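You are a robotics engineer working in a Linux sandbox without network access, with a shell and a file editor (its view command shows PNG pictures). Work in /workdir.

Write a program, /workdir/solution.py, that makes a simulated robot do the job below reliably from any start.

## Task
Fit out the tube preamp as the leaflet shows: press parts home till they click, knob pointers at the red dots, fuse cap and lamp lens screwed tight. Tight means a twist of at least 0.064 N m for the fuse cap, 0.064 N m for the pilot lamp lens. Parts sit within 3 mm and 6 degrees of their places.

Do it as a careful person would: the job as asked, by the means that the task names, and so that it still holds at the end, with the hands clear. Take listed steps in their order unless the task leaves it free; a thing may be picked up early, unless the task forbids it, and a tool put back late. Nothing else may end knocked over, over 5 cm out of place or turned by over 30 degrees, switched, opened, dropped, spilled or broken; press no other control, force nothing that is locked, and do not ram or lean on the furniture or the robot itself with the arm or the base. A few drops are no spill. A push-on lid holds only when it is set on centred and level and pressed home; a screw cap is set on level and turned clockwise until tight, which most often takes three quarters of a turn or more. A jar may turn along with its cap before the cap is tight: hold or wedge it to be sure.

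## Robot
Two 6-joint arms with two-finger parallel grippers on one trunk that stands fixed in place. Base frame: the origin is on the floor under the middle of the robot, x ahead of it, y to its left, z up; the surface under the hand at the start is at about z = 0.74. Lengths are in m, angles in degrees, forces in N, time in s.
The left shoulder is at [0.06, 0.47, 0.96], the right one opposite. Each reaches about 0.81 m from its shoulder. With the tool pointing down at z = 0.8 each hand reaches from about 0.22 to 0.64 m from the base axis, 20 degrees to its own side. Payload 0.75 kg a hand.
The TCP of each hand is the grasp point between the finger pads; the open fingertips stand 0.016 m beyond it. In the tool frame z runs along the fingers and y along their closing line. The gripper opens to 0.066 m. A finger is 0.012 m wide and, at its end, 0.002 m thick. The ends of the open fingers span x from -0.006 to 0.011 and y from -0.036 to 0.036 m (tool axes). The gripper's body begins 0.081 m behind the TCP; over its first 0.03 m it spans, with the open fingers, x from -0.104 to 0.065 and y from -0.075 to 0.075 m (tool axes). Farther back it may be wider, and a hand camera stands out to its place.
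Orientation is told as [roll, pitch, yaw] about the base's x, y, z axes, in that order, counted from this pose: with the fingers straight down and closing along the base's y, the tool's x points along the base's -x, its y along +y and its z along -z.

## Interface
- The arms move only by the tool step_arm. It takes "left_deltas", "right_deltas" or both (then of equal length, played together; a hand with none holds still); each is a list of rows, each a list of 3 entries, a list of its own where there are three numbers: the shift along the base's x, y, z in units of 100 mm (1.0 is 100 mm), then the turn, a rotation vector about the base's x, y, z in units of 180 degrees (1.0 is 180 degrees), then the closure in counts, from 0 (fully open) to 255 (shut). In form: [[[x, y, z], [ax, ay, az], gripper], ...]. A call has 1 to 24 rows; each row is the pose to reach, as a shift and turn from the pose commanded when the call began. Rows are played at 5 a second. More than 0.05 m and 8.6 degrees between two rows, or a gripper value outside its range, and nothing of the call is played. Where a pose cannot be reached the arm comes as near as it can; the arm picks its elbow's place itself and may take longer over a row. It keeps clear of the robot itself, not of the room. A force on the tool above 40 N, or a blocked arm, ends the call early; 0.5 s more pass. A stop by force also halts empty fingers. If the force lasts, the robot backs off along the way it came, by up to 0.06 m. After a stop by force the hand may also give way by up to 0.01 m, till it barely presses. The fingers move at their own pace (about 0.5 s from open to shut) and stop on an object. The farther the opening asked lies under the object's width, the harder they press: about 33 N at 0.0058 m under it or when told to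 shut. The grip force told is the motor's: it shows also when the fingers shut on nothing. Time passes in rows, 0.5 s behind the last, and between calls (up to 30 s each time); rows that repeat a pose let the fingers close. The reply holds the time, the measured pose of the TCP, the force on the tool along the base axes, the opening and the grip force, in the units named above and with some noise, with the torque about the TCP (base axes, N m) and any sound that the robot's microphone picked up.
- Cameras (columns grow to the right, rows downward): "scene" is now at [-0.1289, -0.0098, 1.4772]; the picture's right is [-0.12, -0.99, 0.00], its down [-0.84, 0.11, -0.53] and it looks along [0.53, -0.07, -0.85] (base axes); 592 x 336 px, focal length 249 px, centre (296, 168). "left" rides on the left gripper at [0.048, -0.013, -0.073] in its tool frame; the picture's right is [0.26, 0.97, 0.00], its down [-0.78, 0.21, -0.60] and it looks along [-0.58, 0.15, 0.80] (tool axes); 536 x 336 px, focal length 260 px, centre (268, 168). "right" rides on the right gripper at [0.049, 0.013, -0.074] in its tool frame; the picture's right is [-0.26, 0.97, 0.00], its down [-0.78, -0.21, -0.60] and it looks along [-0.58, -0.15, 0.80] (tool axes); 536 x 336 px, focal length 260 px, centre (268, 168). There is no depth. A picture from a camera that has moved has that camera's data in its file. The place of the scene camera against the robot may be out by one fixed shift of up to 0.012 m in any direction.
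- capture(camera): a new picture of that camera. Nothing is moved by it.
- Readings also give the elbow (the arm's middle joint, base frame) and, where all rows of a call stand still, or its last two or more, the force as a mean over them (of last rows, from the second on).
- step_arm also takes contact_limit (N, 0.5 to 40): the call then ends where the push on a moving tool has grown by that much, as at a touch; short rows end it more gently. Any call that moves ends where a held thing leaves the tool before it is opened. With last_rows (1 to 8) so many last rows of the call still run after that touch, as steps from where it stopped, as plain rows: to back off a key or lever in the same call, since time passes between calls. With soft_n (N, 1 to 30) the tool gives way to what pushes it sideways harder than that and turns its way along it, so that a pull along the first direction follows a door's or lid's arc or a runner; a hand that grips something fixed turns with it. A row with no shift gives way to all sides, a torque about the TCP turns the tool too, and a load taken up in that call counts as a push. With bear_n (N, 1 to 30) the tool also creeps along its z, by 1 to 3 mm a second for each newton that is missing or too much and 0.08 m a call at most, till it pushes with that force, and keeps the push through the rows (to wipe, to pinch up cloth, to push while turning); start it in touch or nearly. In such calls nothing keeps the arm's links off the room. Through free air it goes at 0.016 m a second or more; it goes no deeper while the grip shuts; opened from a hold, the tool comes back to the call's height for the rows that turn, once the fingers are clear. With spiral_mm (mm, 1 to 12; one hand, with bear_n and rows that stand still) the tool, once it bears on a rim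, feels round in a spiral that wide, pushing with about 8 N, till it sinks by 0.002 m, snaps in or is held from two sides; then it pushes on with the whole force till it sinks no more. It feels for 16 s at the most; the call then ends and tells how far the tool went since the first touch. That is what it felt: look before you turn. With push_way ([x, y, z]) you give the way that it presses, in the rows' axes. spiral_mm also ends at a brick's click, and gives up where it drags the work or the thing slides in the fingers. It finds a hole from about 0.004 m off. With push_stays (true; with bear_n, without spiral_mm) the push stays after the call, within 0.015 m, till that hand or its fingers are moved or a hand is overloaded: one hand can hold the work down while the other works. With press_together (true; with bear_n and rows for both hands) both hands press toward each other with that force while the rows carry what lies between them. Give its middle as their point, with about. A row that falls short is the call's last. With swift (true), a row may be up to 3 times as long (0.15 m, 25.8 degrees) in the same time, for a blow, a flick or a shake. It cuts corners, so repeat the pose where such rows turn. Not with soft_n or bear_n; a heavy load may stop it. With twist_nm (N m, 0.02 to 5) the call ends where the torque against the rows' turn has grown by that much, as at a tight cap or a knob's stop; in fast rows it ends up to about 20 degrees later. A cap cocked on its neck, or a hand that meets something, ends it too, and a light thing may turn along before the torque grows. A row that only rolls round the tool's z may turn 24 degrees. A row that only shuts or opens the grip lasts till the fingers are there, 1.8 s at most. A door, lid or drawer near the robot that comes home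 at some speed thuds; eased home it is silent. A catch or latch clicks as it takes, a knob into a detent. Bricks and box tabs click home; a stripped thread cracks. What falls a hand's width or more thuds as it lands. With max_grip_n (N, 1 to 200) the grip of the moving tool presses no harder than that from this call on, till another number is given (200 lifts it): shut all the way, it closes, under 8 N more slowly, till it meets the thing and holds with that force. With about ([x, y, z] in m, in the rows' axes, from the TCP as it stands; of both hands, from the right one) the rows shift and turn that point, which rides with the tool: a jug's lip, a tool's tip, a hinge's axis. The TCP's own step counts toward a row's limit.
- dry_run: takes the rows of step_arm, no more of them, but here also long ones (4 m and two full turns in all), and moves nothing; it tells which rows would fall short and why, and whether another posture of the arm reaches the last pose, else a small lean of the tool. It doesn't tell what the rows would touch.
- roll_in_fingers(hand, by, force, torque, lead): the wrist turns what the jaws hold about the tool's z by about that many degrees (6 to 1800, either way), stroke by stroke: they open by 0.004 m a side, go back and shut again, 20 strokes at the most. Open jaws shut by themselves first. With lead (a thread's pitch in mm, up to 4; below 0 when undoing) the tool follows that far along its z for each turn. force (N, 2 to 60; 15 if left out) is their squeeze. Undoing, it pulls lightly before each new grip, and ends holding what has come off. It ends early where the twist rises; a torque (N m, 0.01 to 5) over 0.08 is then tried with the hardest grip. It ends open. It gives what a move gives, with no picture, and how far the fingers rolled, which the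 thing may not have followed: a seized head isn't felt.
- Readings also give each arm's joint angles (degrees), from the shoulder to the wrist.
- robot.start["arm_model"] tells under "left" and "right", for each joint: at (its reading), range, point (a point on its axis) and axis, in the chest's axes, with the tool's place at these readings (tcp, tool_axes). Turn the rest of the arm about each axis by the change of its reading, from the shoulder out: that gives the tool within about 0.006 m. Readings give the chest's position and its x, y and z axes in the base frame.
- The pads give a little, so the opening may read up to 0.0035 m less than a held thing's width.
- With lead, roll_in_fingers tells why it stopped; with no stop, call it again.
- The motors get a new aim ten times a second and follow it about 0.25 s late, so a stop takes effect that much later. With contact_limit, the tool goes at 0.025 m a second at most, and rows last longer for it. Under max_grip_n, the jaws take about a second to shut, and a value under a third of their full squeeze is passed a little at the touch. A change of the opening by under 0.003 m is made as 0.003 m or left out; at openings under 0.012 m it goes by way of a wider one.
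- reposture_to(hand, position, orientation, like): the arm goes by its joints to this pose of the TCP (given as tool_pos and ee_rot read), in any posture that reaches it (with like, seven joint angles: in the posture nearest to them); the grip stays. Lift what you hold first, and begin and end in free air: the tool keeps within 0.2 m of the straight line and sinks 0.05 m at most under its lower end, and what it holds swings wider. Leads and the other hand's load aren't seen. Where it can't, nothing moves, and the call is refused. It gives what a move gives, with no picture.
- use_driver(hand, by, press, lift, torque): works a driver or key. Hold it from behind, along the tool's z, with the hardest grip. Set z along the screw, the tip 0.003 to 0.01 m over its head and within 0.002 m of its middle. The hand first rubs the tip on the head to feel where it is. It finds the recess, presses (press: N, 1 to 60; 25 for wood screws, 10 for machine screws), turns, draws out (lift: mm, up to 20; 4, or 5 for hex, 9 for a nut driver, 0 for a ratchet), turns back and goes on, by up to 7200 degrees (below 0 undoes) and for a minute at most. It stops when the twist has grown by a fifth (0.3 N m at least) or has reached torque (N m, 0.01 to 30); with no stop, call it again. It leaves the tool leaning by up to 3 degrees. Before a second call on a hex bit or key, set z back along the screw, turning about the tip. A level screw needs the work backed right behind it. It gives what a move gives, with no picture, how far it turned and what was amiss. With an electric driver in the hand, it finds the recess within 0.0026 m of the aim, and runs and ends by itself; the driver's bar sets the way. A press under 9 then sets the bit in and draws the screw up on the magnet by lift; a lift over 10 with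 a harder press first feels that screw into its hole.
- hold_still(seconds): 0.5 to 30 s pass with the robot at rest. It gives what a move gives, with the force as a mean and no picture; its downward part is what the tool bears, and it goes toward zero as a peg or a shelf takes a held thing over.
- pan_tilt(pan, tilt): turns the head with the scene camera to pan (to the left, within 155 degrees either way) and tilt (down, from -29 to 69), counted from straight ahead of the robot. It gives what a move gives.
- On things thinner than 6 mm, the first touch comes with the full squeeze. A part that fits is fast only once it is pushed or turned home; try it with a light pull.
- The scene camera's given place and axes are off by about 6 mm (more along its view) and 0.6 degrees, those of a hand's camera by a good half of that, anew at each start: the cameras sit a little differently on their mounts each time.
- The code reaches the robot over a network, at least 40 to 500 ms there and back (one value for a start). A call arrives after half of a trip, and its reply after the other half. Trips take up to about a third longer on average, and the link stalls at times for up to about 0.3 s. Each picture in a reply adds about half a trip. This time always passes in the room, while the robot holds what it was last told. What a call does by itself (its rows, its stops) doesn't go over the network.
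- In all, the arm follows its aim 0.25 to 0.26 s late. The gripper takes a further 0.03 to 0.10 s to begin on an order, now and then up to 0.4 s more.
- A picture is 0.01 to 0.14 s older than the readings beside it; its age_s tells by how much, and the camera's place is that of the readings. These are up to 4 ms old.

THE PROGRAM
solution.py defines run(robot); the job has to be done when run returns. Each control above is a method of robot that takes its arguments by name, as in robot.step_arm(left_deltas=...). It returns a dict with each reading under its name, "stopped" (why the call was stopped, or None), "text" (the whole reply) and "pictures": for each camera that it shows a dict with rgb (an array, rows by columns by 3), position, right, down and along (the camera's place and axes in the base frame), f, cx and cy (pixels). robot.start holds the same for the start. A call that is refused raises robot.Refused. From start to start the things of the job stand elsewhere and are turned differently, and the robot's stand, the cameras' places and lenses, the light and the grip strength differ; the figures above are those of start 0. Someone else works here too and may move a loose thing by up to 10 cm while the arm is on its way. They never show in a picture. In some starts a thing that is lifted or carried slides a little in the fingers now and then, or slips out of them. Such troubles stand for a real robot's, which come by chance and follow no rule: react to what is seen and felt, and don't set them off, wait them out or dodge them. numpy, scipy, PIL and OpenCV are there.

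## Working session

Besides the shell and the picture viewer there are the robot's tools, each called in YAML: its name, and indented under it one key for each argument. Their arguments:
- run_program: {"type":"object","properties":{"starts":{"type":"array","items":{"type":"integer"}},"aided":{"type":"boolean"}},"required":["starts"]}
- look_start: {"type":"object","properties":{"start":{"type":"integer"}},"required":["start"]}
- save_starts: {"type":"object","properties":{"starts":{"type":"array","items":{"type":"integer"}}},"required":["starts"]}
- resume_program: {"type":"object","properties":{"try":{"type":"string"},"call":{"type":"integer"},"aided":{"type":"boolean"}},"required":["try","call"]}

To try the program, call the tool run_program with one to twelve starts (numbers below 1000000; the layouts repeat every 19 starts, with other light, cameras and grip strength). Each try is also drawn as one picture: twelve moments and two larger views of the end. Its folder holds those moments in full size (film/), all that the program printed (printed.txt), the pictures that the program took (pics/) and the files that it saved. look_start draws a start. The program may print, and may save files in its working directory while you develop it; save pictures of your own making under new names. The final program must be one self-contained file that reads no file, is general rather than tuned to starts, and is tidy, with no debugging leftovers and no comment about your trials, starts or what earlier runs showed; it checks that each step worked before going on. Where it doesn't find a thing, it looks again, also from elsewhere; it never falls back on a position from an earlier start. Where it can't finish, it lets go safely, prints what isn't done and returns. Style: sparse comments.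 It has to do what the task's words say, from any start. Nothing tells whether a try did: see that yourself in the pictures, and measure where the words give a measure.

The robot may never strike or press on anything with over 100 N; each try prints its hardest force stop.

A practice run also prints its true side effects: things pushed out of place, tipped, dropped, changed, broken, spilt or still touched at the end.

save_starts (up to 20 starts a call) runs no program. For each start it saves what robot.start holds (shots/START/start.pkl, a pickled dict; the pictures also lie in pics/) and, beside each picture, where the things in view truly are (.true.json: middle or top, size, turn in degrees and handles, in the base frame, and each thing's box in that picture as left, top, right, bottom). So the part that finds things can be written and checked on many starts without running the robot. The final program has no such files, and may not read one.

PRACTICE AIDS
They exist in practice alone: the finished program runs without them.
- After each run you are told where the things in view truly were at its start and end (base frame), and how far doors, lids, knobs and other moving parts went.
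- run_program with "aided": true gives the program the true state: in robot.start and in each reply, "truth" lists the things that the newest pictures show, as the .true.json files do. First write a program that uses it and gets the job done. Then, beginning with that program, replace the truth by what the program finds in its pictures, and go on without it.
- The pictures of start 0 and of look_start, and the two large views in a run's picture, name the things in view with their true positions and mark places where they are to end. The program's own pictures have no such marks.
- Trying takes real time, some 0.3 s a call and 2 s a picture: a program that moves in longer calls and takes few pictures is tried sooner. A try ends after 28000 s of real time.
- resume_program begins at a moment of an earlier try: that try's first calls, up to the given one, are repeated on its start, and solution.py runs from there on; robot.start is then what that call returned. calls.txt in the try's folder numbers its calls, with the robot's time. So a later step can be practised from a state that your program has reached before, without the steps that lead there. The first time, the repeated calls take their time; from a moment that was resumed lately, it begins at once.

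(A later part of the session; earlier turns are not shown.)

```bash
cd /workdir && cat src/a_base.py src/b_see.py src/f_plan.py
```

```text
"""Fits out the tube preamp with two arms, guided by the hand cameras."""
from functools import cache
from itertools import combinations, count, permutations

import cv2
import numpy as np
from scipy.spatial.transform import Rotation

MM = 0.001
DEG = np.pi / 180
UP = np.array([0.0, 0.0, 1.0])
TOOL_DOWN = np.diag([-1.0, 1.0, -1.0])


class Trouble(Exception):
    """The job cannot go on."""


class Mishap(Trouble):
    """A step went wrong and can be tried again."""


# ---------------------------------------------------------------- geometry

def pose(R=None, p=(0, 0, 0)):
    T = np.eye(4)
    if R is not None:
        T[:3, :3] = R
    T[:3, 3] = p
    return T


def inv(T):
    return pose(T[:3, :3].T, -T[:3, :3].T @ T[:3, 3])


def rot(v):
    return cv2.Rodrigues(np.asarray(v, float))[0]


def rotvec(R):
    return Rotation.from_matrix(R[:3, :3]).as_rotvec()


def screw(v):
    return pose(rot(v[3:6]), v[:3])


def screws(V):
    T = np.tile(np.eye(4), (len(V), 1, 1))
    T[:, :3, :3], T[:, :3, 3] = Rotation.from_rotvec(V[:, 3:]).as_matrix(), V[:, :3]
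    return T


def unscrew(T):
    return np.r_[T[:3, 3], rotvec(T)]


def apply(T, X):
    return np.asarray(X) @ T[:3, :3].T + T[:3, 3]


def norm(v):
    return np.linalg.norm(v, axis=-1)


def unit(v):
    return v / np.maximum(norm(v), 1e-12)[..., None]


def raised(T, dz):
    return pose(T[:3, :3], T[:3, 3] + UP * dz)


def leaning(heading, tilt, roll=0.0):
    """Tool axes with the fingers leaning from straight down toward a heading (degrees)."""
    return Rotation.from_euler('ZYZ', [heading, -tilt, roll], degrees=True).as_matrix() @ TOOL_DOWN


def blend(A, B, t):
    return pose(rot(t * rotvec(B @ inv(A))) @ A[:3, :3], A[:3, 3] + t * (B[:3, 3] - A[:3, 3]))


def turn_between(a, b):
    axis = np.cross(a, b)
    return rot(unit(axis) * np.arctan2(norm(axis), a @ b))


def adjust(misfit, doubt, x=None, soft=1.0, rounds=8):
    """Robust least squares for x, which is expected within doubt of zero. Gives x and its information."""
    doubt = np.asarray(doubt, float)
    u = np.zeros(len(doubt)) if x is None else x / doubt
    for _ in range(rounds):
        error = misfit(u * doubt)
        J = np.array([misfit((u + step) * doubt) - error for step in 1e-4 * np.eye(len(u))]).T / 1e-4
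        weighted = J.T / (1 + (error / soft) ** 2)
        information = weighted @ J + np.eye(len(u))
        step = np.linalg.solve(information, -weighted @ error - u)
        u = u + step
        if step @ information @ step < 0.01:
            break
    return u * doubt, information / np.outer(doubt, doubt)


class Chain:
    """Kinematics of one arm."""
    JOINTS = [0, 1, 3, 4, 5, 6]

    def __init__(self, start, side):
        model = start['arm_model'][side]
        chest = pose(np.array(start['chest axes']).T, start['chest position'])
        self.zero = np.radians(model['at'])[self.JOINTS]
        self.limits = np.radians(model['range'])[self.JOINTS] + [DEG, -DEG]
        self.limits[2, 0] = 20 * DEG
        self.points = apply(chest, np.array(model['point'])[self.JOINTS])
        self.axes = unit(np.array(model['axis'])[self.JOINTS] @ chest[:3, :3].T)
        axes = Rotation.from_matrix(np.array(model['tool_axes']).T).as_matrix()
        self.tool = chest @ pose(axes, model['tcp'])

    def forward(self, q, jacobian=False):
        T, points, axes = np.eye(4), [], []
        for point, axis, angle in zip(self.points, self.axes, q - self.zero):
            points.append(T[:3, :3] @ point + T[:3, 3])
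            axes.append(T[:3, :3] @ axis)
            R = rot(axis * angle)
            T = T @ pose(R, point - R @ point)
        T = T @ self.tool
        if not jacobian:
            return T
        return T, np.vstack([np.cross(axes, T[:3, 3] - np.array(points)).T, np.array(axes).T])

    def inverse(self, goal, q, limited=True):
        for _ in range(40):
            T, J = self.forward(q, True)
            error = np.r_[goal[:3, 3] - T[:3, 3], rotvec(goal @ inv(T))]
            if np.abs(error).max() < 2e-6:
                return q
            step = np.linalg.solve(J.T @ J + 1e-6 * np.eye(6), J.T @ error)
            q = q + step * min(1.0, 0.35 / np.abs(step).max())
            if limited:
                q = np.clip(q, *self.limits.T)
        return None


# ---------------------------------------------------------------- pictures

class Shot:
    """A picture with the pose of its camera in the frame of the chassis."""

    def __init__(self, picture, camera):
        self.rgb = np.asarray(picture['rgb'], np.float32)
        self.focal = picture['f']
        self.centre = np.array([picture['cx'], picture['cy']]) - 0.5
        self.size = np.array(self.rgb.shape[1::-1])
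        self.camera = camera
        self.free = np.ones(self.rgb.shape[:2], np.float32)
        self.blurs = {}

    def project(self, X, camera=None):
        camera = self.camera if camera is None else camera
        Y = (X - camera[:3, 3]) @ camera[:3, :3]
        return Y[..., :2] / np.maximum(Y[..., 2:], MM) * self.focal + self.centre

    def ground(self, uv, z=0.0):
        rays = np.c_[(uv - self.centre) / self.focal, np.ones(len(uv))] @ self.camera[:3, :3].T
        return self.camera[:3, 3] + rays * (z - self.camera[2, 3]) / np.minimum(rays[:, 2:], -1e-3)

    def blurred(self, sigma):
        if sigma not in self.blurs:
            self.blurs[sigma] = cv2.GaussianBlur(self.rgb, (0, 0), sigma)
        return self.blurs[sigma]

    def grain(self, sigma):
        """Direction of the edges at each pixel, with and without their sense, nearly free of their contrast."""
        if ('grain', sigma) not in self.blurs:
            light = np.log(self.blurred(0.7) + 20)
            slope = cv2.Sobel(light, -1, 1, 0, scale=1 / 8) + 1j * cv2.Sobel(light, -1, 0, 1, scale=1 / 8)
            slope = np.take_along_axis(slope, abs(slope).argmax(2)[..., None], 2)
            way = slope / (abs(slope) + 1e-6)
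            grain = np.dstack([way, way ** 2]) * abs(slope) / (abs(slope) + 0.04) * self.free[..., None]
            self.blurs['grain', sigma] = cv2.GaussianBlur(np.float32(np.dstack([grain.real, grain.imag])), (0, 0), sigma)
        return self.blurs['grain', sigma]

    def sample(self, uv, image=None, how=cv2.INTER_CUBIC):
        image = self.rgb if image is None else image
        flat = uv.reshape(-1, 2).astype(np.float32)
        grid = np.resize(flat, (len(flat) // 256 + 1, 256, 2))
        values = cv2.remap(image, grid, None, how, borderMode=cv2.BORDER_REPLICATE)
        return values.reshape(-1, *image.shape[2:])[:len(flat)].reshape(uv.shape[:-1] + image.shape[2:])

    def shows(self, uv, margin=1.0):
        inside = ((uv > margin) & (uv < self.size - 1 - margin)).all(-1)
        return inside & (self.sample(uv, self.free, cv2.INTER_NEAREST) > 0)


def camera_pose(picture):
    axes = np.c_[picture['right'], picture['down'], picture['along']]
    return pose(Rotation.from_matrix(axes).as_matrix(), picture['position'])


# The chassis frame has its origin in the middle of the top plate, x away from the robot.
# Printed marks as x, y and half sizes: four red dots, the dial ticks, then the words.
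SHAFTS = (128, 78, 20, -30)
MARKS = MM * np.array(
    [(-40.5, y, 2.8, 2.8) for y in SHAFTS]
    + [(-62 + 20 * np.cos(a * DEG), y + 20 * np.sin(a * DEG), 1.1, 1.1)
       for y in SHAFTS for a in (45, 90, 135, -45, -90, -135)]
    + [(35.29, 116.87, 2.7, 14), (35.29, 51.98, 2.7, 14), (35.35, -21.41, 2.5, 17.1),
       (-19.86, 128.59, 2.9, 4.9), (-19.84, 78.42, 2.9, 4.9), (-19.67, 28.13, 2.9, 4.9),
       (-19.82, -21.88, 2.9, 4.9), (-85.42, 129.05, 2.9, 13.2), (-85.62, 79.77, 2.9, 16.4),
       (-85.35, 20.88, 2.9, 13.1), (-85.6, -28.8, 2.9, 16.4), (-85.09, -83.21, 2.9, 14.7),
       (-85.52, -129.98, 2.9, 16.9)])
MARK_POINTS = np.c_[MARKS[:, :2], np.zeros(len(MARKS))]
DOTS = 28


def mark_centre(shot, camera, mark):
    """Where the ink of a printed mark is centred in the picture, if it stands free."""
    middle = np.r_[mark[:2], 0]
    pixel = norm(middle - camera[:3, 3]) / shot.focal
    pad, step = max(2.2 * MM, 2.5 * pixel), min(0.6 * pixel, 0.4 * MM)
    x, y = np.meshgrid(*[np.linspace(-h - pad, h + pad, int(2 * (h + pad) / step) + 1) for h in mark[2:]])
    X = np.stack([x, y, 0 * x], -1) + middle
    uv = shot.project(X, camera)
    if not shot.shows(uv).all():
        return None
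    green = shot.sample(uv)[..., 1]
    border = np.ones(green.shape, bool)
    border[1:-1, 1:-1] = False
    plane = np.stack([0 * x + 1, x, y], -1)
    paint = plane @ np.linalg.lstsq(plane[border], green[border], rcond=None)[0]
    if paint.min() < 50:
        return None
    ink = 1 - green / paint
    if ink.max() < 0.15 or np.abs(ink[border]).max() > 0.3 * ink.max() + 0.02:
        return None
    weight = np.maximum(ink - 0.15 * ink.max(), 0)
    return shot.project((X * weight[..., None]).sum((0, 1)) / weight.sum(), camera)


def fit_camera(shot, camera, X, uv, doubt, soft=2.0):
    """Camera pose that brings X onto uv, and its information matrix."""
    v, information = adjust(lambda v: (shot.project(X, shot.camera @ screw(v)) - uv).ravel() / 0.25,
                            np.repeat(doubt, 3), unscrew(inv(shot.camera) @ camera), soft)
    return shot.camera @ screw(v), information


def match_marks(shot, camera, doubt):
    """Number of marks that agree with the refined camera pose, that pose, its information."""
    for _ in range(2):
        centres = [mark_centre(shot, camera, mark) for mark in MARKS]
        seen = [k for k, centre in enumerate(centres) if centre is not None]
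        if len(seen) < 3:
            return 0, camera, None
        uv = np.array([centres[k] for k in seen])
        camera, information = fit_camera(shot, camera, MARK_POINTS[seen], uv, doubt)
    return int((norm(shot.project(MARK_POINTS[seen], camera) - uv) < 0.7).sum()), camera, information


def find_marks(shot):
    """As match_marks, for a camera whose pose is known only roughly."""
    doubt = (0.02, 0.15)
    green = shot.rgb[..., 1]
    paint = cv2.morphologyEx(green, cv2.MORPH_CLOSE, np.ones((21, 21), np.uint8))
    inked = (green < 0.78 * paint) & (paint > 110)
    blobs, labels, stats, uv = cv2.connectedComponentsWithStats(inked.astype(np.uint8))
    r, g, b = (np.bincount(labels.ravel(), shot.rgb[..., k].ravel(), blobs) for k in range(3))
    small = stats[:, 2:4].max(1) < 22
    uv, red = uv[small], ((r > 1.5 * g) & (r > 1.5 * b) & (stats[:, 4] > 4))[small]
    spots = shot.ground(uv)[:, :2] @ [1, 1j]
    dots = MARKS[:DOTS, :2] @ [1, 1j]
    unlike = (np.arange(DOTS) < 4)[:, None] != red
    guesses = []
    for i, j in permutations(np.nonzero(red & (abs(spots) < 0.35))[0], 2):
        for a, c in combinations(range(4), 2):
            k = (spots[i] - spots[j]) / (dots[a] - dots[c])
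            if 0.7 < abs(k) < 1.4 and abs(np.angle(k)) < 0.4:
                gaps = abs((spots[i] + k * (dots - dots[a]))[:, None] - spots) + unlike
                votes = np.maximum(0, 1 - (gaps.min(1) / (7 * MM)) ** 2).sum()
                guesses.append((votes, gaps.argmin(1), gaps.min(1) < 6 * MM))
    found = [(0, shot.camera, None)]
    for _, nearest, good in sorted(guesses, key=lambda guess: -guess[0])[:4]:
        camera = shot.camera
        for soft, tolerance in ((200, 8), (12, 5), (6, 3), (3, 1.5)):
            if good.sum() >= 5:
                camera, _ = fit_camera(shot, camera, MARK_POINTS[:DOTS][good], uv[nearest[good]], doubt, soft)
                gaps = norm(shot.project(MARK_POINTS[:DOTS], camera)[:, None] - uv) + 99 * unlike
                nearest, good = gaps.argmin(1), gaps.min(1) < tolerance
        found.append(match_marks(shot, camera, doubt))
    return max(found, key=lambda match: match[0])


def find_chassis(picture, height):
    """Rough pose of the chassis in the base frame, from its mint top and cream panel."""
    shot, cell = Shot(picture, camera_pose(picture)), 4 * MM
    xs, ys = np.arange(0.15, 0.95, cell), np.arange(-0.55, 0.55, cell)
    x, y = np.meshgrid(xs, ys, indexing='ij')
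    r, g, b = np.moveaxis(shot.sample(shot.project(np.stack([x, y, 0 * x + height], -1))), -1, 0)
    plan = np.dstack([np.minimum(g, 1.25 * b) / 200, np.clip(4 * (g - r) / (g + 40), -0.6, 0.6)])
    x, y = np.meshgrid(np.arange(-35, 36) * cell, np.arange(-50, 51) * cell, indexing='ij')
    best = (0.0, None)
    for yaw in np.radians(np.arange(-30, 31, 2)):
        u, v = (x * np.cos(yaw) + y * np.sin(yaw)) / MM, (y * np.cos(yaw) - x * np.sin(yaw)) / MM
        model = np.zeros(u.shape + (2,), np.float32) + np.float32([0.45, 0.0])
        model[(abs(u) < 95) & (abs(v) < 160)] = 0.8, 0.45
        model[(abs(u + 61) < 30) & (abs(v) < 156)] = 1.1, -0.05
        model[(abs(u - 62) < 38) & (abs(v + 110) < 40)] = 0.25, 0.0
        _, score, _, (j, i) = cv2.minMaxLoc(cv2.matchTemplate(np.float32(plan), model, cv2.TM_CCOEFF_NORMED))
        if score > best[0]:
            best = (score, pose(rot(UP * yaw), (xs[i + 35], ys[j + 50], height)))
    return best


# ---------------------------------------------------------------- what stands where

class Seat:
    """A place on the chassis, in mm. The part's foot first touches at entry, and is led down to led."""

    def __init__(self, name, kind, x, y, z, entry, radius=0, led=None):
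        self.name, self.kind, self.entry, self.radius = name, kind, entry * MM, radius * MM
        self.pose, self.led = pose(None, MM * np.array([x, y, z])), MM * (led or z)
        self.caught = (self.entry + self.led) / 2 + MM

    def at(self, height):
        return raised(self.pose, height - self.pose[2, 3])


class Part:
    """A part with the pose of its foot; x is along a knob's pointer or a plug's key."""

    def __init__(self, kind, T):
        self.kind, self.pose, self.seated = kind, T, False


VALVES = [('V4', -22), ('V3', 28), ('V2', 78), ('V1', 128)]
SEATS = ([Seat('RECTIFIER', RECTIFIER, 62, -22, 1, 8, 15), Seat('INPUT 2', TRANSFORMER, 62, 50, 1, 8, 15),
          Seat('INPUT 1', TRANSFORMER, 62, 115, 1, 8, 15)]
         + [Seat(name, TUBE, 2, y, 1, 8, 12) for name, y in VALVES]
         + [Seat(name, SHIELD, 2, y, 0.5, 59, led=26) for name, y in VALVES]
         + [Seat('FUSE', FUSE, -58, -131, 0, 20, 10, led=6), Seat('POWER', LENS, -58, -83, 4, 13, 8),
            Seat('FUSE', CAP, -58, -131, 14, 22)]
         + [Seat(name, kind, -62, y, 3, 12, 4) for name, kind, y in
            zip(('GAIN 1', 'LEVEL 1', 'GAIN 2', 'LEVEL 2'), (GAIN, LEVEL, GAIN, LEVEL), SHAFTS)])
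KNOBS, SCREWED = (GAIN, LEVEL), (CAP, LENS)
KEYED = KNOBS + (TRANSFORMER, RECTIFIER)
# Heights that a foot can stand at: table, mat, the rack's holes, the rack, the top plate.
LEVELS = TABLE, MAT, HOLES, RACK, PLATE = MM * np.array([-62, -50, -43, -36, 0])
# The chassis, a little low so that fingertips may come near its top, and its mains transformer.
BLOCKS = MM * np.array([((-97, -162, -60), (97, 162, -4)), ((19, -151, 0), (101, -69, 63))])
TILTS = np.arange(0, 41, 4)
GAP, STROKE = 15 * MM, 120


def yaw_of(T):
    return np.arctan2(T[1, 0], T[0, 0]) / DEG


def tilt_of(T):
    """Angle between the z axis and the vertical, in degrees."""
    return np.arccos(min(abs(T[2, 2]), 1.0)) / DEG


def grasp_pose(kind, T, heading, tilt):
    """Tool pose that has the pads on the axis of a standing part."""
    return pose(leaning(heading, tilt), T[:3, 3] + UP * kind.grip) @ pose(None, -PAD)


def part_points(kind):
    angle, z = np.meshgrid(np.radians(np.arange(0, 360, 30)), np.linspace(0, kind.height, 5))
    return np.c_[kind.radius * np.cos(angle.ravel()), kind.radius * np.sin(angle.ravel()), z.ravel()]


def clearance(points, parts):
    """Least distance of each set of points from the chassis and the parts."""
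    gaps = [np.maximum(low - points, points - high).max(-1).min(-1) for low, high in BLOCKS]
    posts = [(seat.at(0), seat.radius, seat.entry) for seat in SEATS if seat.radius]
    low, high = points.reshape(-1, 3).min(0), points.reshape(-1, 3).max(0)
    for T, radius, height in posts + [(part.pose, part.kind.radius, part.kind.height) for part in parts]:
        if np.maximum(low - T[:3, 3], T[:3, 3] - high).max() < height + 0.04:
            own = (points - T[:3, 3]) @ T[:3, :3]
            gaps.append(np.maximum(np.hypot(own[..., 0], own[..., 1]) - radius,
                                   np.abs(own[..., 2] - height / 2) - height / 2).min(-1))
    return np.min(gaps, 0)


def merits(poses, opening, parts):
    """Room round the hand at each tool pose, in mm up to what is ample; far below zero where there is none."""
    hand = hand_points(opening)
    room = clearance(np.array([apply(T, hand) for T in poses]), parts) / MM
    return np.where(room > 1.5, np.minimum(room, 10), -1000)


def grips(arm, kind, T, parts, headings):
    """Merit of each tilt and heading for a grip on a part that stands at T."""
    room = np.array([merits([grasp_pose(kind, T, heading, tilt) for heading in headings], kind.width + GAP, parts)
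                     for tilt in TILTS])
    aside = np.abs(headings - arm.heading(T[:3, 3]))
    return room - 0.04 * aside - 1000 * (aside > 85) - 0.08 * TILTS[:, None]


def plan_move(arm, part, goal, others, keyed, steepest=40):
    """Tool poses for taking a standing part and for putting it at the goal, or None."""
    kind, spread = part.kind, np.arange(-80, 81, 10)
    takes = 10 * round(arm.heading(part.pose[:3, 3]) / 10) + spread
    puts = takes + yaw_of(goal @ inv(part.pose)) if keyed else arm.heading(goal[:3, 3]) + spread
    merit = grips(arm, kind, part.pose, others, takes)[:, :, None] + grips(arm, kind, goal, others, puts)[:, None]
    merit -= 1000 * (keyed * (1 - np.eye(len(takes))) + (TILTS > steepest)[:, None, None])

    @cache
    def reached(putting, heading, tilt):
        T = grasp_pose(kind, goal if putting else part.pose, heading, tilt)
        return arm.reaches(T, 10) and arm.reaches(raised(T, 0.07), 3)

    for index in np.argsort(-merit, axis=None)[:(merit > -100).sum()]:
        t, i, j = np.unravel_index(index, merit.shape)
        if reached(True, puts[j], TILTS[t]) and reached(False, takes[i], TILTS[t]):
            return grasp_pose(kind, part.pose, takes[i], TILTS[t]), grasp_pose(kind, goal, puts[j], TILTS[t])
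    return None


def plan_stroke(arm, seat, others):
    """Heading and tilt at which a clockwise stroke has the most room and stays in reach."""
    plans = []
    for aside in range(-30, 31, 10):
        heading = arm.heading(seat.pose[:3, 3]) + STROKE / 2 + aside
        for tilt in TILTS[:6]:
            poses = [grasp_pose(seat.kind, seat.pose, heading - turn, tilt) for turn in range(0, STROKE + 1, 15)]
            near = arm.reaches(raised(poses[0], 0.02)) and arm.reaches(poses[-1])
            merit = merits(poses, seat.kind.width + GAP, others).min() - 0.02 * abs(aside) - 0.2 * tilt
            plans.append((near, merit, heading, tilt))
    return max(plans)[2:]
```

```bash
cd /workdir && cat src/c_fit.py; cat devrec.py sect.py plan.sh mk.sh lg.sh dev0.py
```

```text
# ---------------------------------------------------------------- outlines of round things

class Shape:
    """The visible lines of a solid of revolution, in mm above its foot.

    Walls are (z0, r0, z1, r1); rims are (z, r, halves) with 'n' for the near half, 'f' for the far one.
    """
    SAMPLES = 4

    def __init__(self, walls, rims):
        self.walls, self.rims = walls, rims

    def lines(self, eye):
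        """Points and tangents, in short runs, for each place of the camera in the solid's frame."""
        reach, bearing, height = norm(eye[:, :2])[:, None], np.arctan2(eye[:, 1:2], eye[:, :1]), eye[:, 2:]
        points, tangents = [], []

        def add(angle, r, z, *way):
            c, s = np.cos(angle), np.sin(angle)
            along, out, up = way
            points.append(np.stack(np.broadcast_arrays(r * c, r * s, z), -1))
            tangents.append(np.stack(np.broadcast_arrays(out * c - along * s, out * s + along * c, up + 0 * z), -1))

        def spread(runs):
            return (np.arange(runs * self.SAMPLES) + 0.5) / (runs * self.SAMPLES)

        for z0, r0, z1, r1 in np.reshape(self.walls, (-1, 4)) * MM:
            slope, t = (r1 - r0) / (z1 - z0), spread(max(1, round(np.hypot(z1 - z0, r1 - r0) / (7 * MM))))
            half = np.arccos(np.clip((r0 + slope * (height - z0)) / reach, -1, 1))
            for side in (-1, 1):
                add(bearing + side * half, r0 + t * (r1 - r0), z0 + t * (z1 - z0), 0, slope, 1)
        for z, r, halves in self.rims:
            half, t = np.arccos(np.clip(r * MM / reach, 0, 0.5)), 2 * spread(4) - 1
            for letter, angles in (('n', 0.9 * half * t), ('f', np.pi + (np.pi - half) * t)):
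                if letter in halves:
                    add(bearing + angles, r * MM, z * MM, 1, 0, 0)
        shape = (len(eye), -1, self.SAMPLES, 3)
        return np.concatenate(points, 1).reshape(shape), np.concatenate(tangents, 1).reshape(shape)

    def skin(self, step=0.4 * MM):
        """Points and normals all over a hull that lies a millimetre outside the solid."""
        corners = np.r_[np.reshape(self.walls, (-1, 2)), [rim[:2] for rim in self.rims]] + [0, 1]
        corners = np.r_[corners, [(corners[:, 0].min(), 0), (corners[:, 0].max() + 1, 0)]]
        hull, points, normals = cv2.convexHull(np.float32(corners))[:, 0] * MM, [], []
        for a, b in zip(hull, np.roll(hull, -1, 0)):
            up, out = unit(b - a)[::-1] * [1, -1]
            for z, r in np.linspace(a, b, int(norm(b - a) / step) + 1, endpoint=False):
                angles = np.linspace(0, 2 * np.pi, int(2 * np.pi * r / step), endpoint=False)
                ring = np.c_[np.cos(angles), np.sin(angles), np.ones(len(angles))]
                points.append(ring * [r, r, z])
                normals.append(ring * [out, out, up])
        return np.concatenate(points), np.concatenate(normals)

    def drawn(self, shot, poses):
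        """Own points, pixels and unit normals of the lines for each of the poses."""
        R, p = poses[:, :3, :3], poses[:, :3, 3]
        own, tangents = self.lines(np.einsum('hji,hj->hi', R, shot.camera[:3, 3] - p))
        turned = R.transpose(0, 2, 1)[:, None]
        X = own @ turned + p[:, None, None]
        uv = shot.project(X)
        way = unit(shot.project(X + 0.1 * MM * tangents @ turned) - uv)
        return own, uv, way[..., ::-1] * [1, -1]


def outline_scores(shot, shape, poses, blur):
    """How well the picture's edges run along the lines (summed over runs), and how many runs are in view."""
    image, scores, counts = shot.blurred(blur), [], []
    for first in range(0, len(poses), 500):
        _, uv, normal = shape.drawn(shot, poses[first:first + 500])

        def change(way):
            ahead, behind = (shot.sample(uv + s * blur * way, image, cv2.INTER_LINEAR) for s in (1, -1))
            return norm((ahead - behind).mean(2))

        across, along = change(normal), change(normal[..., ::-1] * [1, -1])
        seen = shot.shows(uv).all(2)
        scores.append((seen * (across - along) / (across + along + 12)).sum(1))
        counts.append(seen.sum(1))
    return np.concatenate(scores), np.concatenate(counts)


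def nearest_edges(shot, uv, normal, reach):
    """For each run, the offset along its normal to the clearest edge nearby, and that edge's contrast."""
    steps = np.arange(-reach - 1, reach + 1.01, 0.25)
    profile = shot.sample(uv[:, :, None] + steps[:, None] * normal[:, :, None], shot.blurred(0.5)).mean(1)
    slope, steps = norm(profile[:, 4:] - profile[:, :-4]), steps[2:-2]
    peak = (slope[:, 1:-1] >= slope[:, :-2]) & (slope[:, 1:-1] > slope[:, 2:])
    merit = peak * slope[:, 1:-1] / (slope[:, 1:-1] + 30) * np.exp(-(steps[1:-1] / reach) ** 2)
    best = merit.argmax(1) + 1
    a, b, c = (slope[np.arange(len(best)), best + k] for k in (-1, 0, 1))
    shift = np.clip(0.5 * (a - c) / np.minimum(a - 2 * b + c, -1e-6), -1, 1)
    return steps[best] + 0.25 * shift, b * (merit.max(1) > 0) * shot.shows(uv).all(1)


class Kind:
    """A kind of part. Sizes are given in mm; tints are (z, r, red, green, blue) on the side of the viewer."""

    def __init__(self, name, count, radius, height, grip, width, walls, rims, tints, pins=0):
        self.name, self.count, self.shape, self.tints = name, count, Shape(walls, rims), np.array(tints, float)
        self.radius, self.height, self.grip, self.width, self.pins = MM * np.array([radius, height, grip, width, pins])


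TRANSFORMER = Kind('input transformer', 2, 18, 59, 31, 35, [(13, 17.6, 54, 17.6)],
                   [(59.2, 11.1, 'nf'), (8.4, 16.6, 'n')],
                   [(25, 17, 33, 47, 75), (45, 17, 37, 55, 88), (59, 5, 212, 205, 200), (58.5, 14.5, 72, 97, 147)], 7)
RECTIFIER = Kind('rectifier', 1, 16, 82, 42, 28.5,
                 [(8, 15.5, 26, 15.5), (30, 14.6, 66, 14.6), (70, 14.1, 75, 13.1), (75, 12.4, 80, 8.1)],
                 [(7.9, 15.5, 'n'), (28, 16, 'n'), (70.3, 14.8, 'n')],
                 [(15, 14, 44, 23, 13), (22, 14, 44, 23, 13), (40, 12, 71, 66, 61), (55, 12, 47, 41, 37)], 7)
TUBE = Kind('small tube', 4, 10.5, 58, 27, 19.5,
            [(12, 10.3, 43, 10.3), (17, 7, 38, 7.5), (45, 10.6, 49, 9.1), (54, 1.7, 58, 1.2)],
            [(44.9, 10.3, 'n'), (50.1, 9.1, 'n'), (9.2, 10.4, 'n')],
            [(22, 7, 79, 69, 57), (32, 7, 62, 52, 42), (48, 8, 50, 46, 44)], 7)
SHIELD = Kind('tube shield', 4, 13, 63, 36, 24, [(14, 12.6, 60, 12.6)],
              [(63.1, 11.2, 'nf'), (63, 5.2, 'nf'), (60.6, 12.7, 'n'), (0, 13.2, 'n')],
              [(20, 12, 87, 88, 93), (45, 12, 90, 87, 89), (63, 8, 200, 195, 196), (63, 1, 25, 24, 25)])
FUSE = Kind('fuse', 1, 3.2, 32, 30, 5.3, [(11, 3.1, 32, 3.1)], [(31.9, 3, 'nf'), (25.7, 3, 'n')],
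            [(17, 3, 157, 146, 137), (22, 3, 157, 146, 137), (5, 9, 25, 29, 34)])
CAP = Kind('fuse cap', 1, 10.5, 24, 15, 19.7, [(1, 10.3, 22, 10.3)], [(23.7, 9.9, 'nf'), (0.5, 10, 'n')],
           [(5, 10, 18, 21, 24), (16, 10, 21, 23, 25), (24, 5, 60, 58, 59), (24, 0, 60, 58, 59)])
LENS = Kind('lamp lens', 1, 10.5, 21, 12, 19.2, [(12, 8.6, 16, 7.9), (16, 8.2, 20, 5.4)],
            [(0.3, 9.9, 'n'), (12, 9.1, 'n'), (17.4, 7.6, 'f')],
            [(5, 10, 49, 59, 68), (14, 8, 158, 90, 46), (18, 5, 200, 125, 58)])
GAIN = Kind('gain knob', 2, 16, 19, 15, 26.4, [(4, 14.3, 18, 13.5)], [(18.8, 13.5, 'nf'), (0.4, 15.7, 'n')],
            [(6, 14, 14, 16, 18), (13, 14, 14, 16, 18), (18.8, 9, 57, 55, 55)])
LEVEL = Kind('level knob', 2, 14, 19, 15, 24, [(4, 11.7, 18, 11.6)], [(19.1, 11.7, 'nf'), (0.1, 13.8, 'n')],
             [(6, 12, 98, 28, 27), (13, 12, 98, 28, 27), (19, 7, 214, 79, 74)])
KINDS = [TRANSFORMER, RECTIFIER, TUBE, SHIELD, FUSE, CAP, LENS, GAIN, LEVEL]


def tint_scores(shot, kind, poses):
    """How well the picture's colours agree with the kind's (summed over tints), and how many are in view."""
    axis, way = poses[:, None, :3, 2], shot.camera[:3, 3] - poses[:, None, :3, 3]
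    out = unit(way - axis * (way * axis).sum(2, keepdims=True))
    uv = shot.project(poses[:, None, :3, 3] + MM * (kind.tints[:, :1] * axis + kind.tints[:, 1:2] * out))
    ratio = np.log((shot.sample(uv, shot.blurred(1.0), cv2.INTER_LINEAR) + 15) / (kind.tints[:, 2:] + 15))
    brighter = ratio.mean(2)
    unlike = (brighter / 0.4) ** 2 + ((ratio - brighter[..., None]) ** 2).sum(2) / 0.13 ** 2
    seen = shot.shows(uv)
    return (seen / (1 + unlike)).sum(1), seen.sum(1)


def likeness(shots, kind, poses, blur=None):
    """From 0 to 1, how much each pose looks like the kind: by colour and, with a blur, by outline too."""
    total, seen = np.sum([tint_scores(shot, kind, poses) for shot in shots], 0)
    colour = total / (seen + 0.3 * len(kind.tints))
    if blur is None:
        return colour
    total, seen = np.sum([outline_scores(shot, kind.shape, poses, blur) for shot in shots], 0)
    return np.sqrt(colour * np.maximum(total, 0) / (seen + 5))


def shifted(T, shifts):
    poses = np.tile(T, (len(shifts), 1, 1))
    poses[:, :3, 3] += shifts
    return poses


def grid(half, step):
    """Level shifts within a square."""
    x, y = np.meshgrid(*[np.arange(-half, half + step / 2, step)] * 2)
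    return np.c_[x.ravel(), y.ravel(), np.zeros(x.size)]


def fit_outline(shots, shape, place, doubt, reaches):
    """Fits v so that the shape at place(v) runs along the edges. Gives v and the share of lines that agree."""
    v, share = np.zeros(len(doubt)), 0.0
    for reach in reaches:
        seen = []
        for shot in shots:
            own, uv, normal = (a[0] for a in shape.drawn(shot, place(v)[None]))
            offset, contrast = nearest_edges(shot, uv, normal, reach)
            pixel = norm(place(v)[:3, 3] - shot.camera[:3, 3]) / shot.focal
            shown = shot.shows(uv).all(1)
            seen.append((shot, own[shown], (uv + offset[:, None, None] * normal)[shown], normal[shown],
                         (contrast / (contrast + 15))[shown], np.hypot(0.35, 0.25 * MM / pixel)))

        def errors(v):
            return np.concatenate([((shot.project(apply(place(v), own)) - uv) * normal).sum(2).mean(1) / scatter
                                   for shot, own, uv, normal, _, scatter in seen])

        weight = np.concatenate([entry[4] for entry in seen])
        v, _ = adjust(lambda v: errors(v) * weight, doubt, v, rounds=3)
        share = ((np.abs(errors(v)) < 1.5) & (weight > 0.3)).sum() / (len(weight) + 3)
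    return v, share


def search(shots, kind, poses, most):
    """The likeliest distinct places of a kind among the poses, as (likeness, pose)."""
    poses = poses[np.argsort(-likeness(shots, kind, poses))[:400 * most]]
    scores, found = likeness(shots, kind, poses, 2.0), []
    while len(found) < most and scores.max() > 0:
        rough = poses[scores.argmax()]
        scores[norm(poses[:, :3, 3] - rough[:3, 3]) < kind.radius + 8 * MM] = 0
        nearby = shifted(rough, grid(4 * MM, MM))
        finer = likeness(shots, kind, nearby, 1.2)
        found.append((finer.max(), nearby[finer.argmax()]))
    return sorted(found, key=lambda entry: -entry[0])


def with_pointer(shot, kind, T):
    """The pose of a knob, turned about its axis so that x runs along the white pointer, if that shows."""
    if kind not in (GAIN, LEVEL):
        return T
    angles, offsets = np.radians(np.arange(0, 360, 2.0)), MM * np.arange(-4, 4.01, 0.25)
    radii = np.linspace(2.5 * MM, kind.radius - 5.5 * MM, 7)

    def strip(angle):
        spots = np.exp(1j * angle)[..., None, None] * (radii[:, None] + 1j * offsets)
        uv = shot.project(apply(T, np.stack([spots.real, spots.imag, 0 * spots.real + kind.height], -1)))
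        white = np.log(shot.sample(uv, shot.blurred(0.5))[..., 1] + 20)
        return white[..., 8:-8] - np.maximum(white[..., :-16], white[..., 16:])

    ridges = np.sort(strip(angles), 1)[:, :5].mean(1)
    angle = angles[ridges.max(1).argmax()]
    if ridges.max() < 0.12:
        return T
    for _ in range(3):
        ridge = strip(angle)
        weight = np.maximum(ridge - 0.4 * ridge.max(1, keepdims=True), 0) + 1e-6
        middles = weight @ offsets[8:-8] / weight.sum(1)
        angle = angle + np.polyfit(radii, middles, 1, w=np.sqrt(weight.sum(1)))[0]
    return T @ pose(rot(UP * angle))


class Imprint:
    """How a part looks from near by, fixed to its surface so that it can be found again in the fingers."""
    COARSE, FINE = 2.5, 0.8

    def __init__(self, shot, kind, T):
        points, normals = kind.shape.skin()
        uv = shot.project(apply(T, points))
        facing = ((apply(inv(T), shot.camera[:3, 3]) - points) * normals).sum(1) > 0
        points, uv = (a[facing & shot.shows(uv)] for a in (points, uv))
        self.spots = {}
        for blur, cell in ((self.COARSE, 4), (self.FINE, 2)):
            spread = np.unique(np.round(uv / cell) @ [1, 1000], return_index=True)[1]
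            grain = shot.sample(uv[spread], shot.grain(blur), cv2.INTER_LINEAR)
            best = np.argsort(-norm(grain))[:len(spread) // 2 + 50]
            self.spots[blur] = points[spread[best]], grain[best]

    def scores(self, shot, poses, blur):
        (points, then), scores = self.spots[blur], []
        for T in np.array_split(poses, len(poses) // 200 + 1):
            uv = shot.project(points @ T[:, :3, :3].transpose(0, 2, 1) + T[:, None, :3, 3])
            now, seen = shot.sample(uv, shot.grain(blur), cv2.INTER_LINEAR), shot.shows(uv)
            both, old, new = ((seen * (a * b).sum(-1)).sum(1) for a, b in ((now, then), (then, then), (now, now)))
            scores.append(both / np.sqrt(old * new + 1e-3))
        return np.concatenate(scores)

    def track(self, shot, pad, held):
        """Pose of the part against the pads after it has slid or pivoted between them, and how well that fits."""
        sight = unit(apply(inv(pad), shot.camera[:3, 3]) * [1, 0, 1])
        ways = np.array([np.r_[np.cross([0, 1, 0], sight) * MM, 0, 0, 0], np.r_[sight * 3 * MM, 0, 0, 0],
                         [0, 0, 0, 0, 3 * DEG, 0], [0, 0.7 * MM, 0, 0, 0, 0], [0, 0, 0, DEG, 0, 0]])

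        def merit(steps, blur):
            V = steps @ ways
            cost = np.c_[V[:, :3] @ held[:3, :3] * [14, 14, 3], V[:, 3:] * [0.7, 0.25, 0]]
            return self.scores(shot, pad @ screws(V) @ held, blur) - norm(cost)

        steps = np.mgrid[-14:15, -4:5, -7:8, 0:1, 0:1].reshape(5, -1).T
        best = steps[merit(steps, self.COARSE).argmax()]
        around = np.r_[np.mgrid[-1:2, -1:2, -1:2, 0:1, 0:1].reshape(5, -1).T, np.eye(5)[3:], -np.eye(5)[3:]]
        for size in np.repeat([0.6, 0.3, 0.15, 0.08], 4):
            merits = merit(best + size * around, self.FINE)
            best = best + size * around[merits.argmax()]
        return screw(best @ ways) @ held, merits.max()


# ---- dev recorder
import pickle, traceback, time
T0 = time.time(); META = open('meta.pkl', 'wb')
np.set_printoptions(precision=1, suppress=True, linewidth=220, floatmode='fixed')
REC = dict(shots=[], tag='', step='', truth=None, t=0, log=[], job=None)
LOG = open('log.txt', 'w')
def say(*a): print('%4.0f %-12s' % (REC['t'], REC['step'] + ':' + REC['tag']), *a, file=LOG, flush=True)
_print = print
def print(*a, **k):
    if not k: say('PRINT', *a)
    _print(*a, **k)
def tag(t): REC['tag'] = t
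def step(seat): REC['step'] = seat.kind.name.split()[-1][:5] + ' ' + seat.name.replace(' ', '')[:6]; REC['tag'] = ''; say('wall %.0f' % (time.time() - T0))
def describe(move): return REC['job'].arm.side + ' ' + ' '.join('%s h%.0f t%.0f' % ((T[:3, 3] / MM).round().astype(int), yaw_of(T[:3, :3] @ TOOL_DOWN), tilt_of(T)) for T in move)
_look, _note, _send, _init = Arm.look, Arm.note, Arm.send, Job.__init__
def look(self):
    s = _look(self); j = REC['job']
    pickle.dump((None, s.focal, s.centre, s.camera, np.packbits(s.free > 0), dict(true=true_frame(self), tag=REC['tag'], step=REC['step'], side=self.side, model=s.camera.copy(), tool=self.tool, width=self.width, t=REC['t'], chassis=self.chassis, truth=REC['truth'],
        held=j.held.copy() if j.load else None, parts=[(p.kind.name, p.pose.copy(), p.seated, p is j.load) for p in j.parts])), META); META.flush(); return s
STD = ('time_s', 'left_', 'right_', 'chest', 'head pan', 'left joints', 'right joints', 'stops so', 'picture', 'camera')
def note(self, reply):
    _note(self, reply); REC['t'] = reply['time_s']
    if reply.get('truth') is not None and reply.get('pictures'): REC['truth'] = reply['truth']
    h = ' / '.join(l for l in reply['text'].split('\n') if l.strip() and not l.startswith(STD))
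    if h and (self.stopped or reply.get('heard') or not reply.get('pictures')): say('   >>', h.replace('; the commanded pose is now the measured one', ';=').replace('it sank and bears again, or is held from two sides', 'sank')[:300])
def send(self, aims, **o):
    q0 = self.q; r = _send(self, aims, **o)
    REC['log'].append(dict(side=self.side, tag=REC['step'] + ':' + REC['tag'], t=REC['t'], q0=q0, aims=np.array(aims), q=self.q, drag=self.drag.copy(), trim=self.trim.copy(), F=self.force, M=self.torque, tool=self.tool, w=self.width)); return r
def init(self, robot): REC['job'] = self; _init(self, robot)
Arm.look, Arm.note, Arm.send, Job.__init__ = look, note, send, init
def dump():
    pickle.dump(REC['log'], open('log.pkl', 'wb')); pickle.dump(REC.get('extra'), open('extra.pkl', 'wb'))
def true_frame(arm):
    for t in (REC['truth'] or []) + ([] if 'frame' in REC else list(arm.robot.start.get('truth') or [])):
        if 'chassis' in t['name']: REC['frame'] = pose(rot(UP * (t['yaw'] + 90) * DEG), (t['centre'][0], t['centre'][1], .802))
    return REC.get('frame', arm.chassis)
def truth_of(job, kind, T):
    W = true_frame(job.arm); p = apply(T, UP * kind.height / 2); o = []
    for t in REC['truth'] or []:
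        c = apply(inv(W), t['centre'])
        if kind.name.split()[-1][:4] in t['name'] and ('shield' in t['name']) == (kind is SHIELD) and norm(c - p) < .025:
            o.append('| err %s yaw %.0f tilt %s' % ((p - c) / MM, t['yaw'] + 90 - rotvec(W)[2] / DEG, t['tilt']))
    return ' '.join(o)
def final_truth(job):
    job.robot.capture(camera='scene'); _print('end at %.0f s' % REC['t'])
def run(robot):
    global TURNING_GRIP, EXTRA
    key = round(robot.start['left_tool_pos'][0] * 1e4 + robot.start['right_tool_pos'][1] * 1e4)
    n, which = min(PLAN.items(), key=lambda e: abs(KEYS[e[0]] - key)); say('start', n, which)
    try:
        job = Job(robot); job.survey()
        if 'hard' in which: EXTRA = 2
        for k in which:
            if isinstance(k, int):
                try: job.fit(SEATS[k])
                except Trouble as why:
                    print('GAVE UP', why)
                    if job.load: break
        job.travel(job.rest_pose(job.arm)); final_truth(job)
    except Exception: print(traceback.format_exc())
    finally: say('wall %.0f' % (time.time() - T0)); dump()
#!/bin/bash
cd /workdir; python3 - "$1" > plan_.py <<'F'
import pickle,sys
P=eval(sys.argv[1]); K={}
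for n in P:
    s=pickle.load(open(f'shots/{n}/start.pkl','rb')); K[n]=round(s['left_tool_pos'][0]*1e4+s['right_tool_pos'][1]*1e4)
print('PLAN, KEYS =',P,',',K)
F
cat plan_.py; ./mk.sh devrec.py plan_.py sect.py
#!/bin/bash
cd /workdir; cat src/[a-y]_*.py "$@" > solution.py; python3 -c "import ast;ast.parse(open('solution.py').read())"; wc -l solution.py
#!/bin/bash
# lg.sh run [regex to drop]
sed -e 's/bias \[0.0 0.0 0.0\] //; s/  */ /g; s/\[ /[/g; s/-0\.0/0/g; s/0\.0/0/g; s/(right hand)//; s/(left hand)//; s/the force on the tool passed its limit/LIMIT/; s/(the readings are from after the stop)//' /workdir/runs/$1/log.txt | grep -Ev "${2:-zzz}" | cut -c1-${3:-170}
import pickle,sys,json,glob,os
_f=sorted(glob.glob('/workdir/src/[a-y]_*.py'))
exec(compile(''.join(open(f).read() for f in _f),'all','exec'))
from mont import mont
from scipy.optimize import least_squares
np.set_printoptions(precision=2,suppress=True,linewidth=200)
def crop(sh,X,half,size=300,gamma=1,flip=True):
    """upright crop around point X; returns image and mapping"""
    c=sh.project(np.array(X,float)); u=sh.project(np.array(X)+UP*.002)-c
    d=norm(np.array(X)-sh.camera[:3,3]); k=size/2/(half*sh.focal/d)
    a=np.arctan2(u[0],-u[1]) if flip and norm(u)>.3 else 0
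    A=k*np.array([[np.cos(a),np.sin(a)],[-np.sin(a),np.cos(a)]]); M=np.c_[A,size/2-A@c]
    im=cv2.warpAffine((255*(sh.rgb/255)**gamma)[...,::-1],M,(size,size),flags=cv2.INTER_CUBIC).clip(0,255).astype(np.uint8)
    return np.ascontiguousarray(im),lambda uv: uv@A.T+M[:,2]
def dots(im,uv,col=(0,0,255),r=1):
    for p in uv.reshape(-1,2):
        if np.abs(p).max()<5000: cv2.circle(im,(int(p[0]*16),int(p[1]*16)),int(r*16),col,-1,cv2.LINE_AA,4)
def fit_rim(shots,x,y,z,r,halves='nf',reach=(3,2,1.5,1.2),minel=.35,fix=()):
    v=np.array([x,y,z,r],float)
    for R in reach:
        O=[]
        for sh in shots:
            if unit(sh.camera[:3,3]-v[:3]*MM)[2]<minel: continue
            own,uv,n=[a[0] for a in Shape([],[(0,v[3],halves)]).drawn(sh,pose(None,v[:3]*MM)[None])]
            s,g=nearest_edges(sh,uv,n,R); ok=g>10
            if ok.sum()>=3: O.append((sh,own[ok]/v[3],(uv+s[:,None,None]*n)[ok],n[ok]))
        v0=v.copy()
        f=lambda v: np.concatenate([((sh.project(o*v[3]+v[:3]*MM)-uv)*n).sum(-1).mean(1) for sh,o,uv,n in O]+[(v-v0)*[100*(i in fix) for i in range(4)]])
        s=least_squares(f,v,loss='cauchy',f_scale=.25); v=s.x
    return v,len(O),np.median(np.abs(s.fun)).round(2)
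def mk(rgb,f,c,cam,free,*a):
    s=Shot(dict(rgb=rgb,f=f,cx=c[0]+.5,cy=c[1]+.5),cam); s.free=np.float32(free); return s
def load(run):
    d=glob.glob(f'/workdir/runs/{run}*')[0]; S=[]
    for x in pickle.load(open(d+'/shots.pkl','rb')):
        s=mk(*x); s.__dict__.update(x[5]); S.append(s)
    return S
def bgr(s,mask=False): return np.ascontiguousarray((s.rgb+(mask*60*(1-s.free[...,None])*[0,0,1]))[...,::-1].clip(0,255)).astype(np.uint8)
def load2(run,pick=lambda i:True):
    d=glob.glob(f'/workdir/runs/{run}*')[0]; S=[]
    P=sorted(glob.glob(d+'/pics/*.png'),key=lambda p:int(os.path.basename(p).split('_')[0]))[3:]
    P=[p for p in P if 'scene' not in p]
    f=open(d+'/meta.pkl','rb'); A=[]
    try:
        while 1:
            x=pickle.load(f); A+=x if isinstance(x,list) else [x]
    except Exception: pass
    for k,(x,p) in enumerate(zip(A,P)):
        x[5]['k']=k
        if pick(x[5]):
            s=mk(cv2.imread(p)[...,::-1],x[1],x[2],x[3],np.unpackbits(x[4]).reshape(336,-1)); s.__dict__.update(x[5]); S.append(s)
    return S
def remask(s):
    s.free[:]=1; mount=inv(s.tool)@s.model
    for side in (-1,1) if s.width>15*MM else ():
        c=(FINGER.reshape(-1,3)+[0,s.width/2,0])*[1,side,1]
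        cv2.fillConvexPoly(s.free,cv2.convexHull(np.int32(s.project(c,mount))),0.)
def true_of(s,kind,T):
    W=s.__dict__.get('true',s.chassis); p=apply(T,UP*kind.height/2); best=None
    for t in s.truth or []:
        c=apply(inv(W),t['centre'])
        if kind.name.split()[-1][:4] in t['name'].replace('rectifier tube','rectifier') and ('shield' in t['name'])==(kind is SHIELD) and norm(c-p)<.025 and (best is None or norm(c-p)<norm(best[0]-p)): best=(c,t['tilt'],t['yaw'])
    return best
def unpack(d):
    s=Shot.__new__(Shot); s.__dict__.update(d); s.rgb=np.float32(s.rgb); s.free=np.ones(s.rgb.shape[:2],np.float32); s.blurs={}; s.camera=s.model.copy(); remask(s); return s
KIND={k.name:k for k in KINDS}
```

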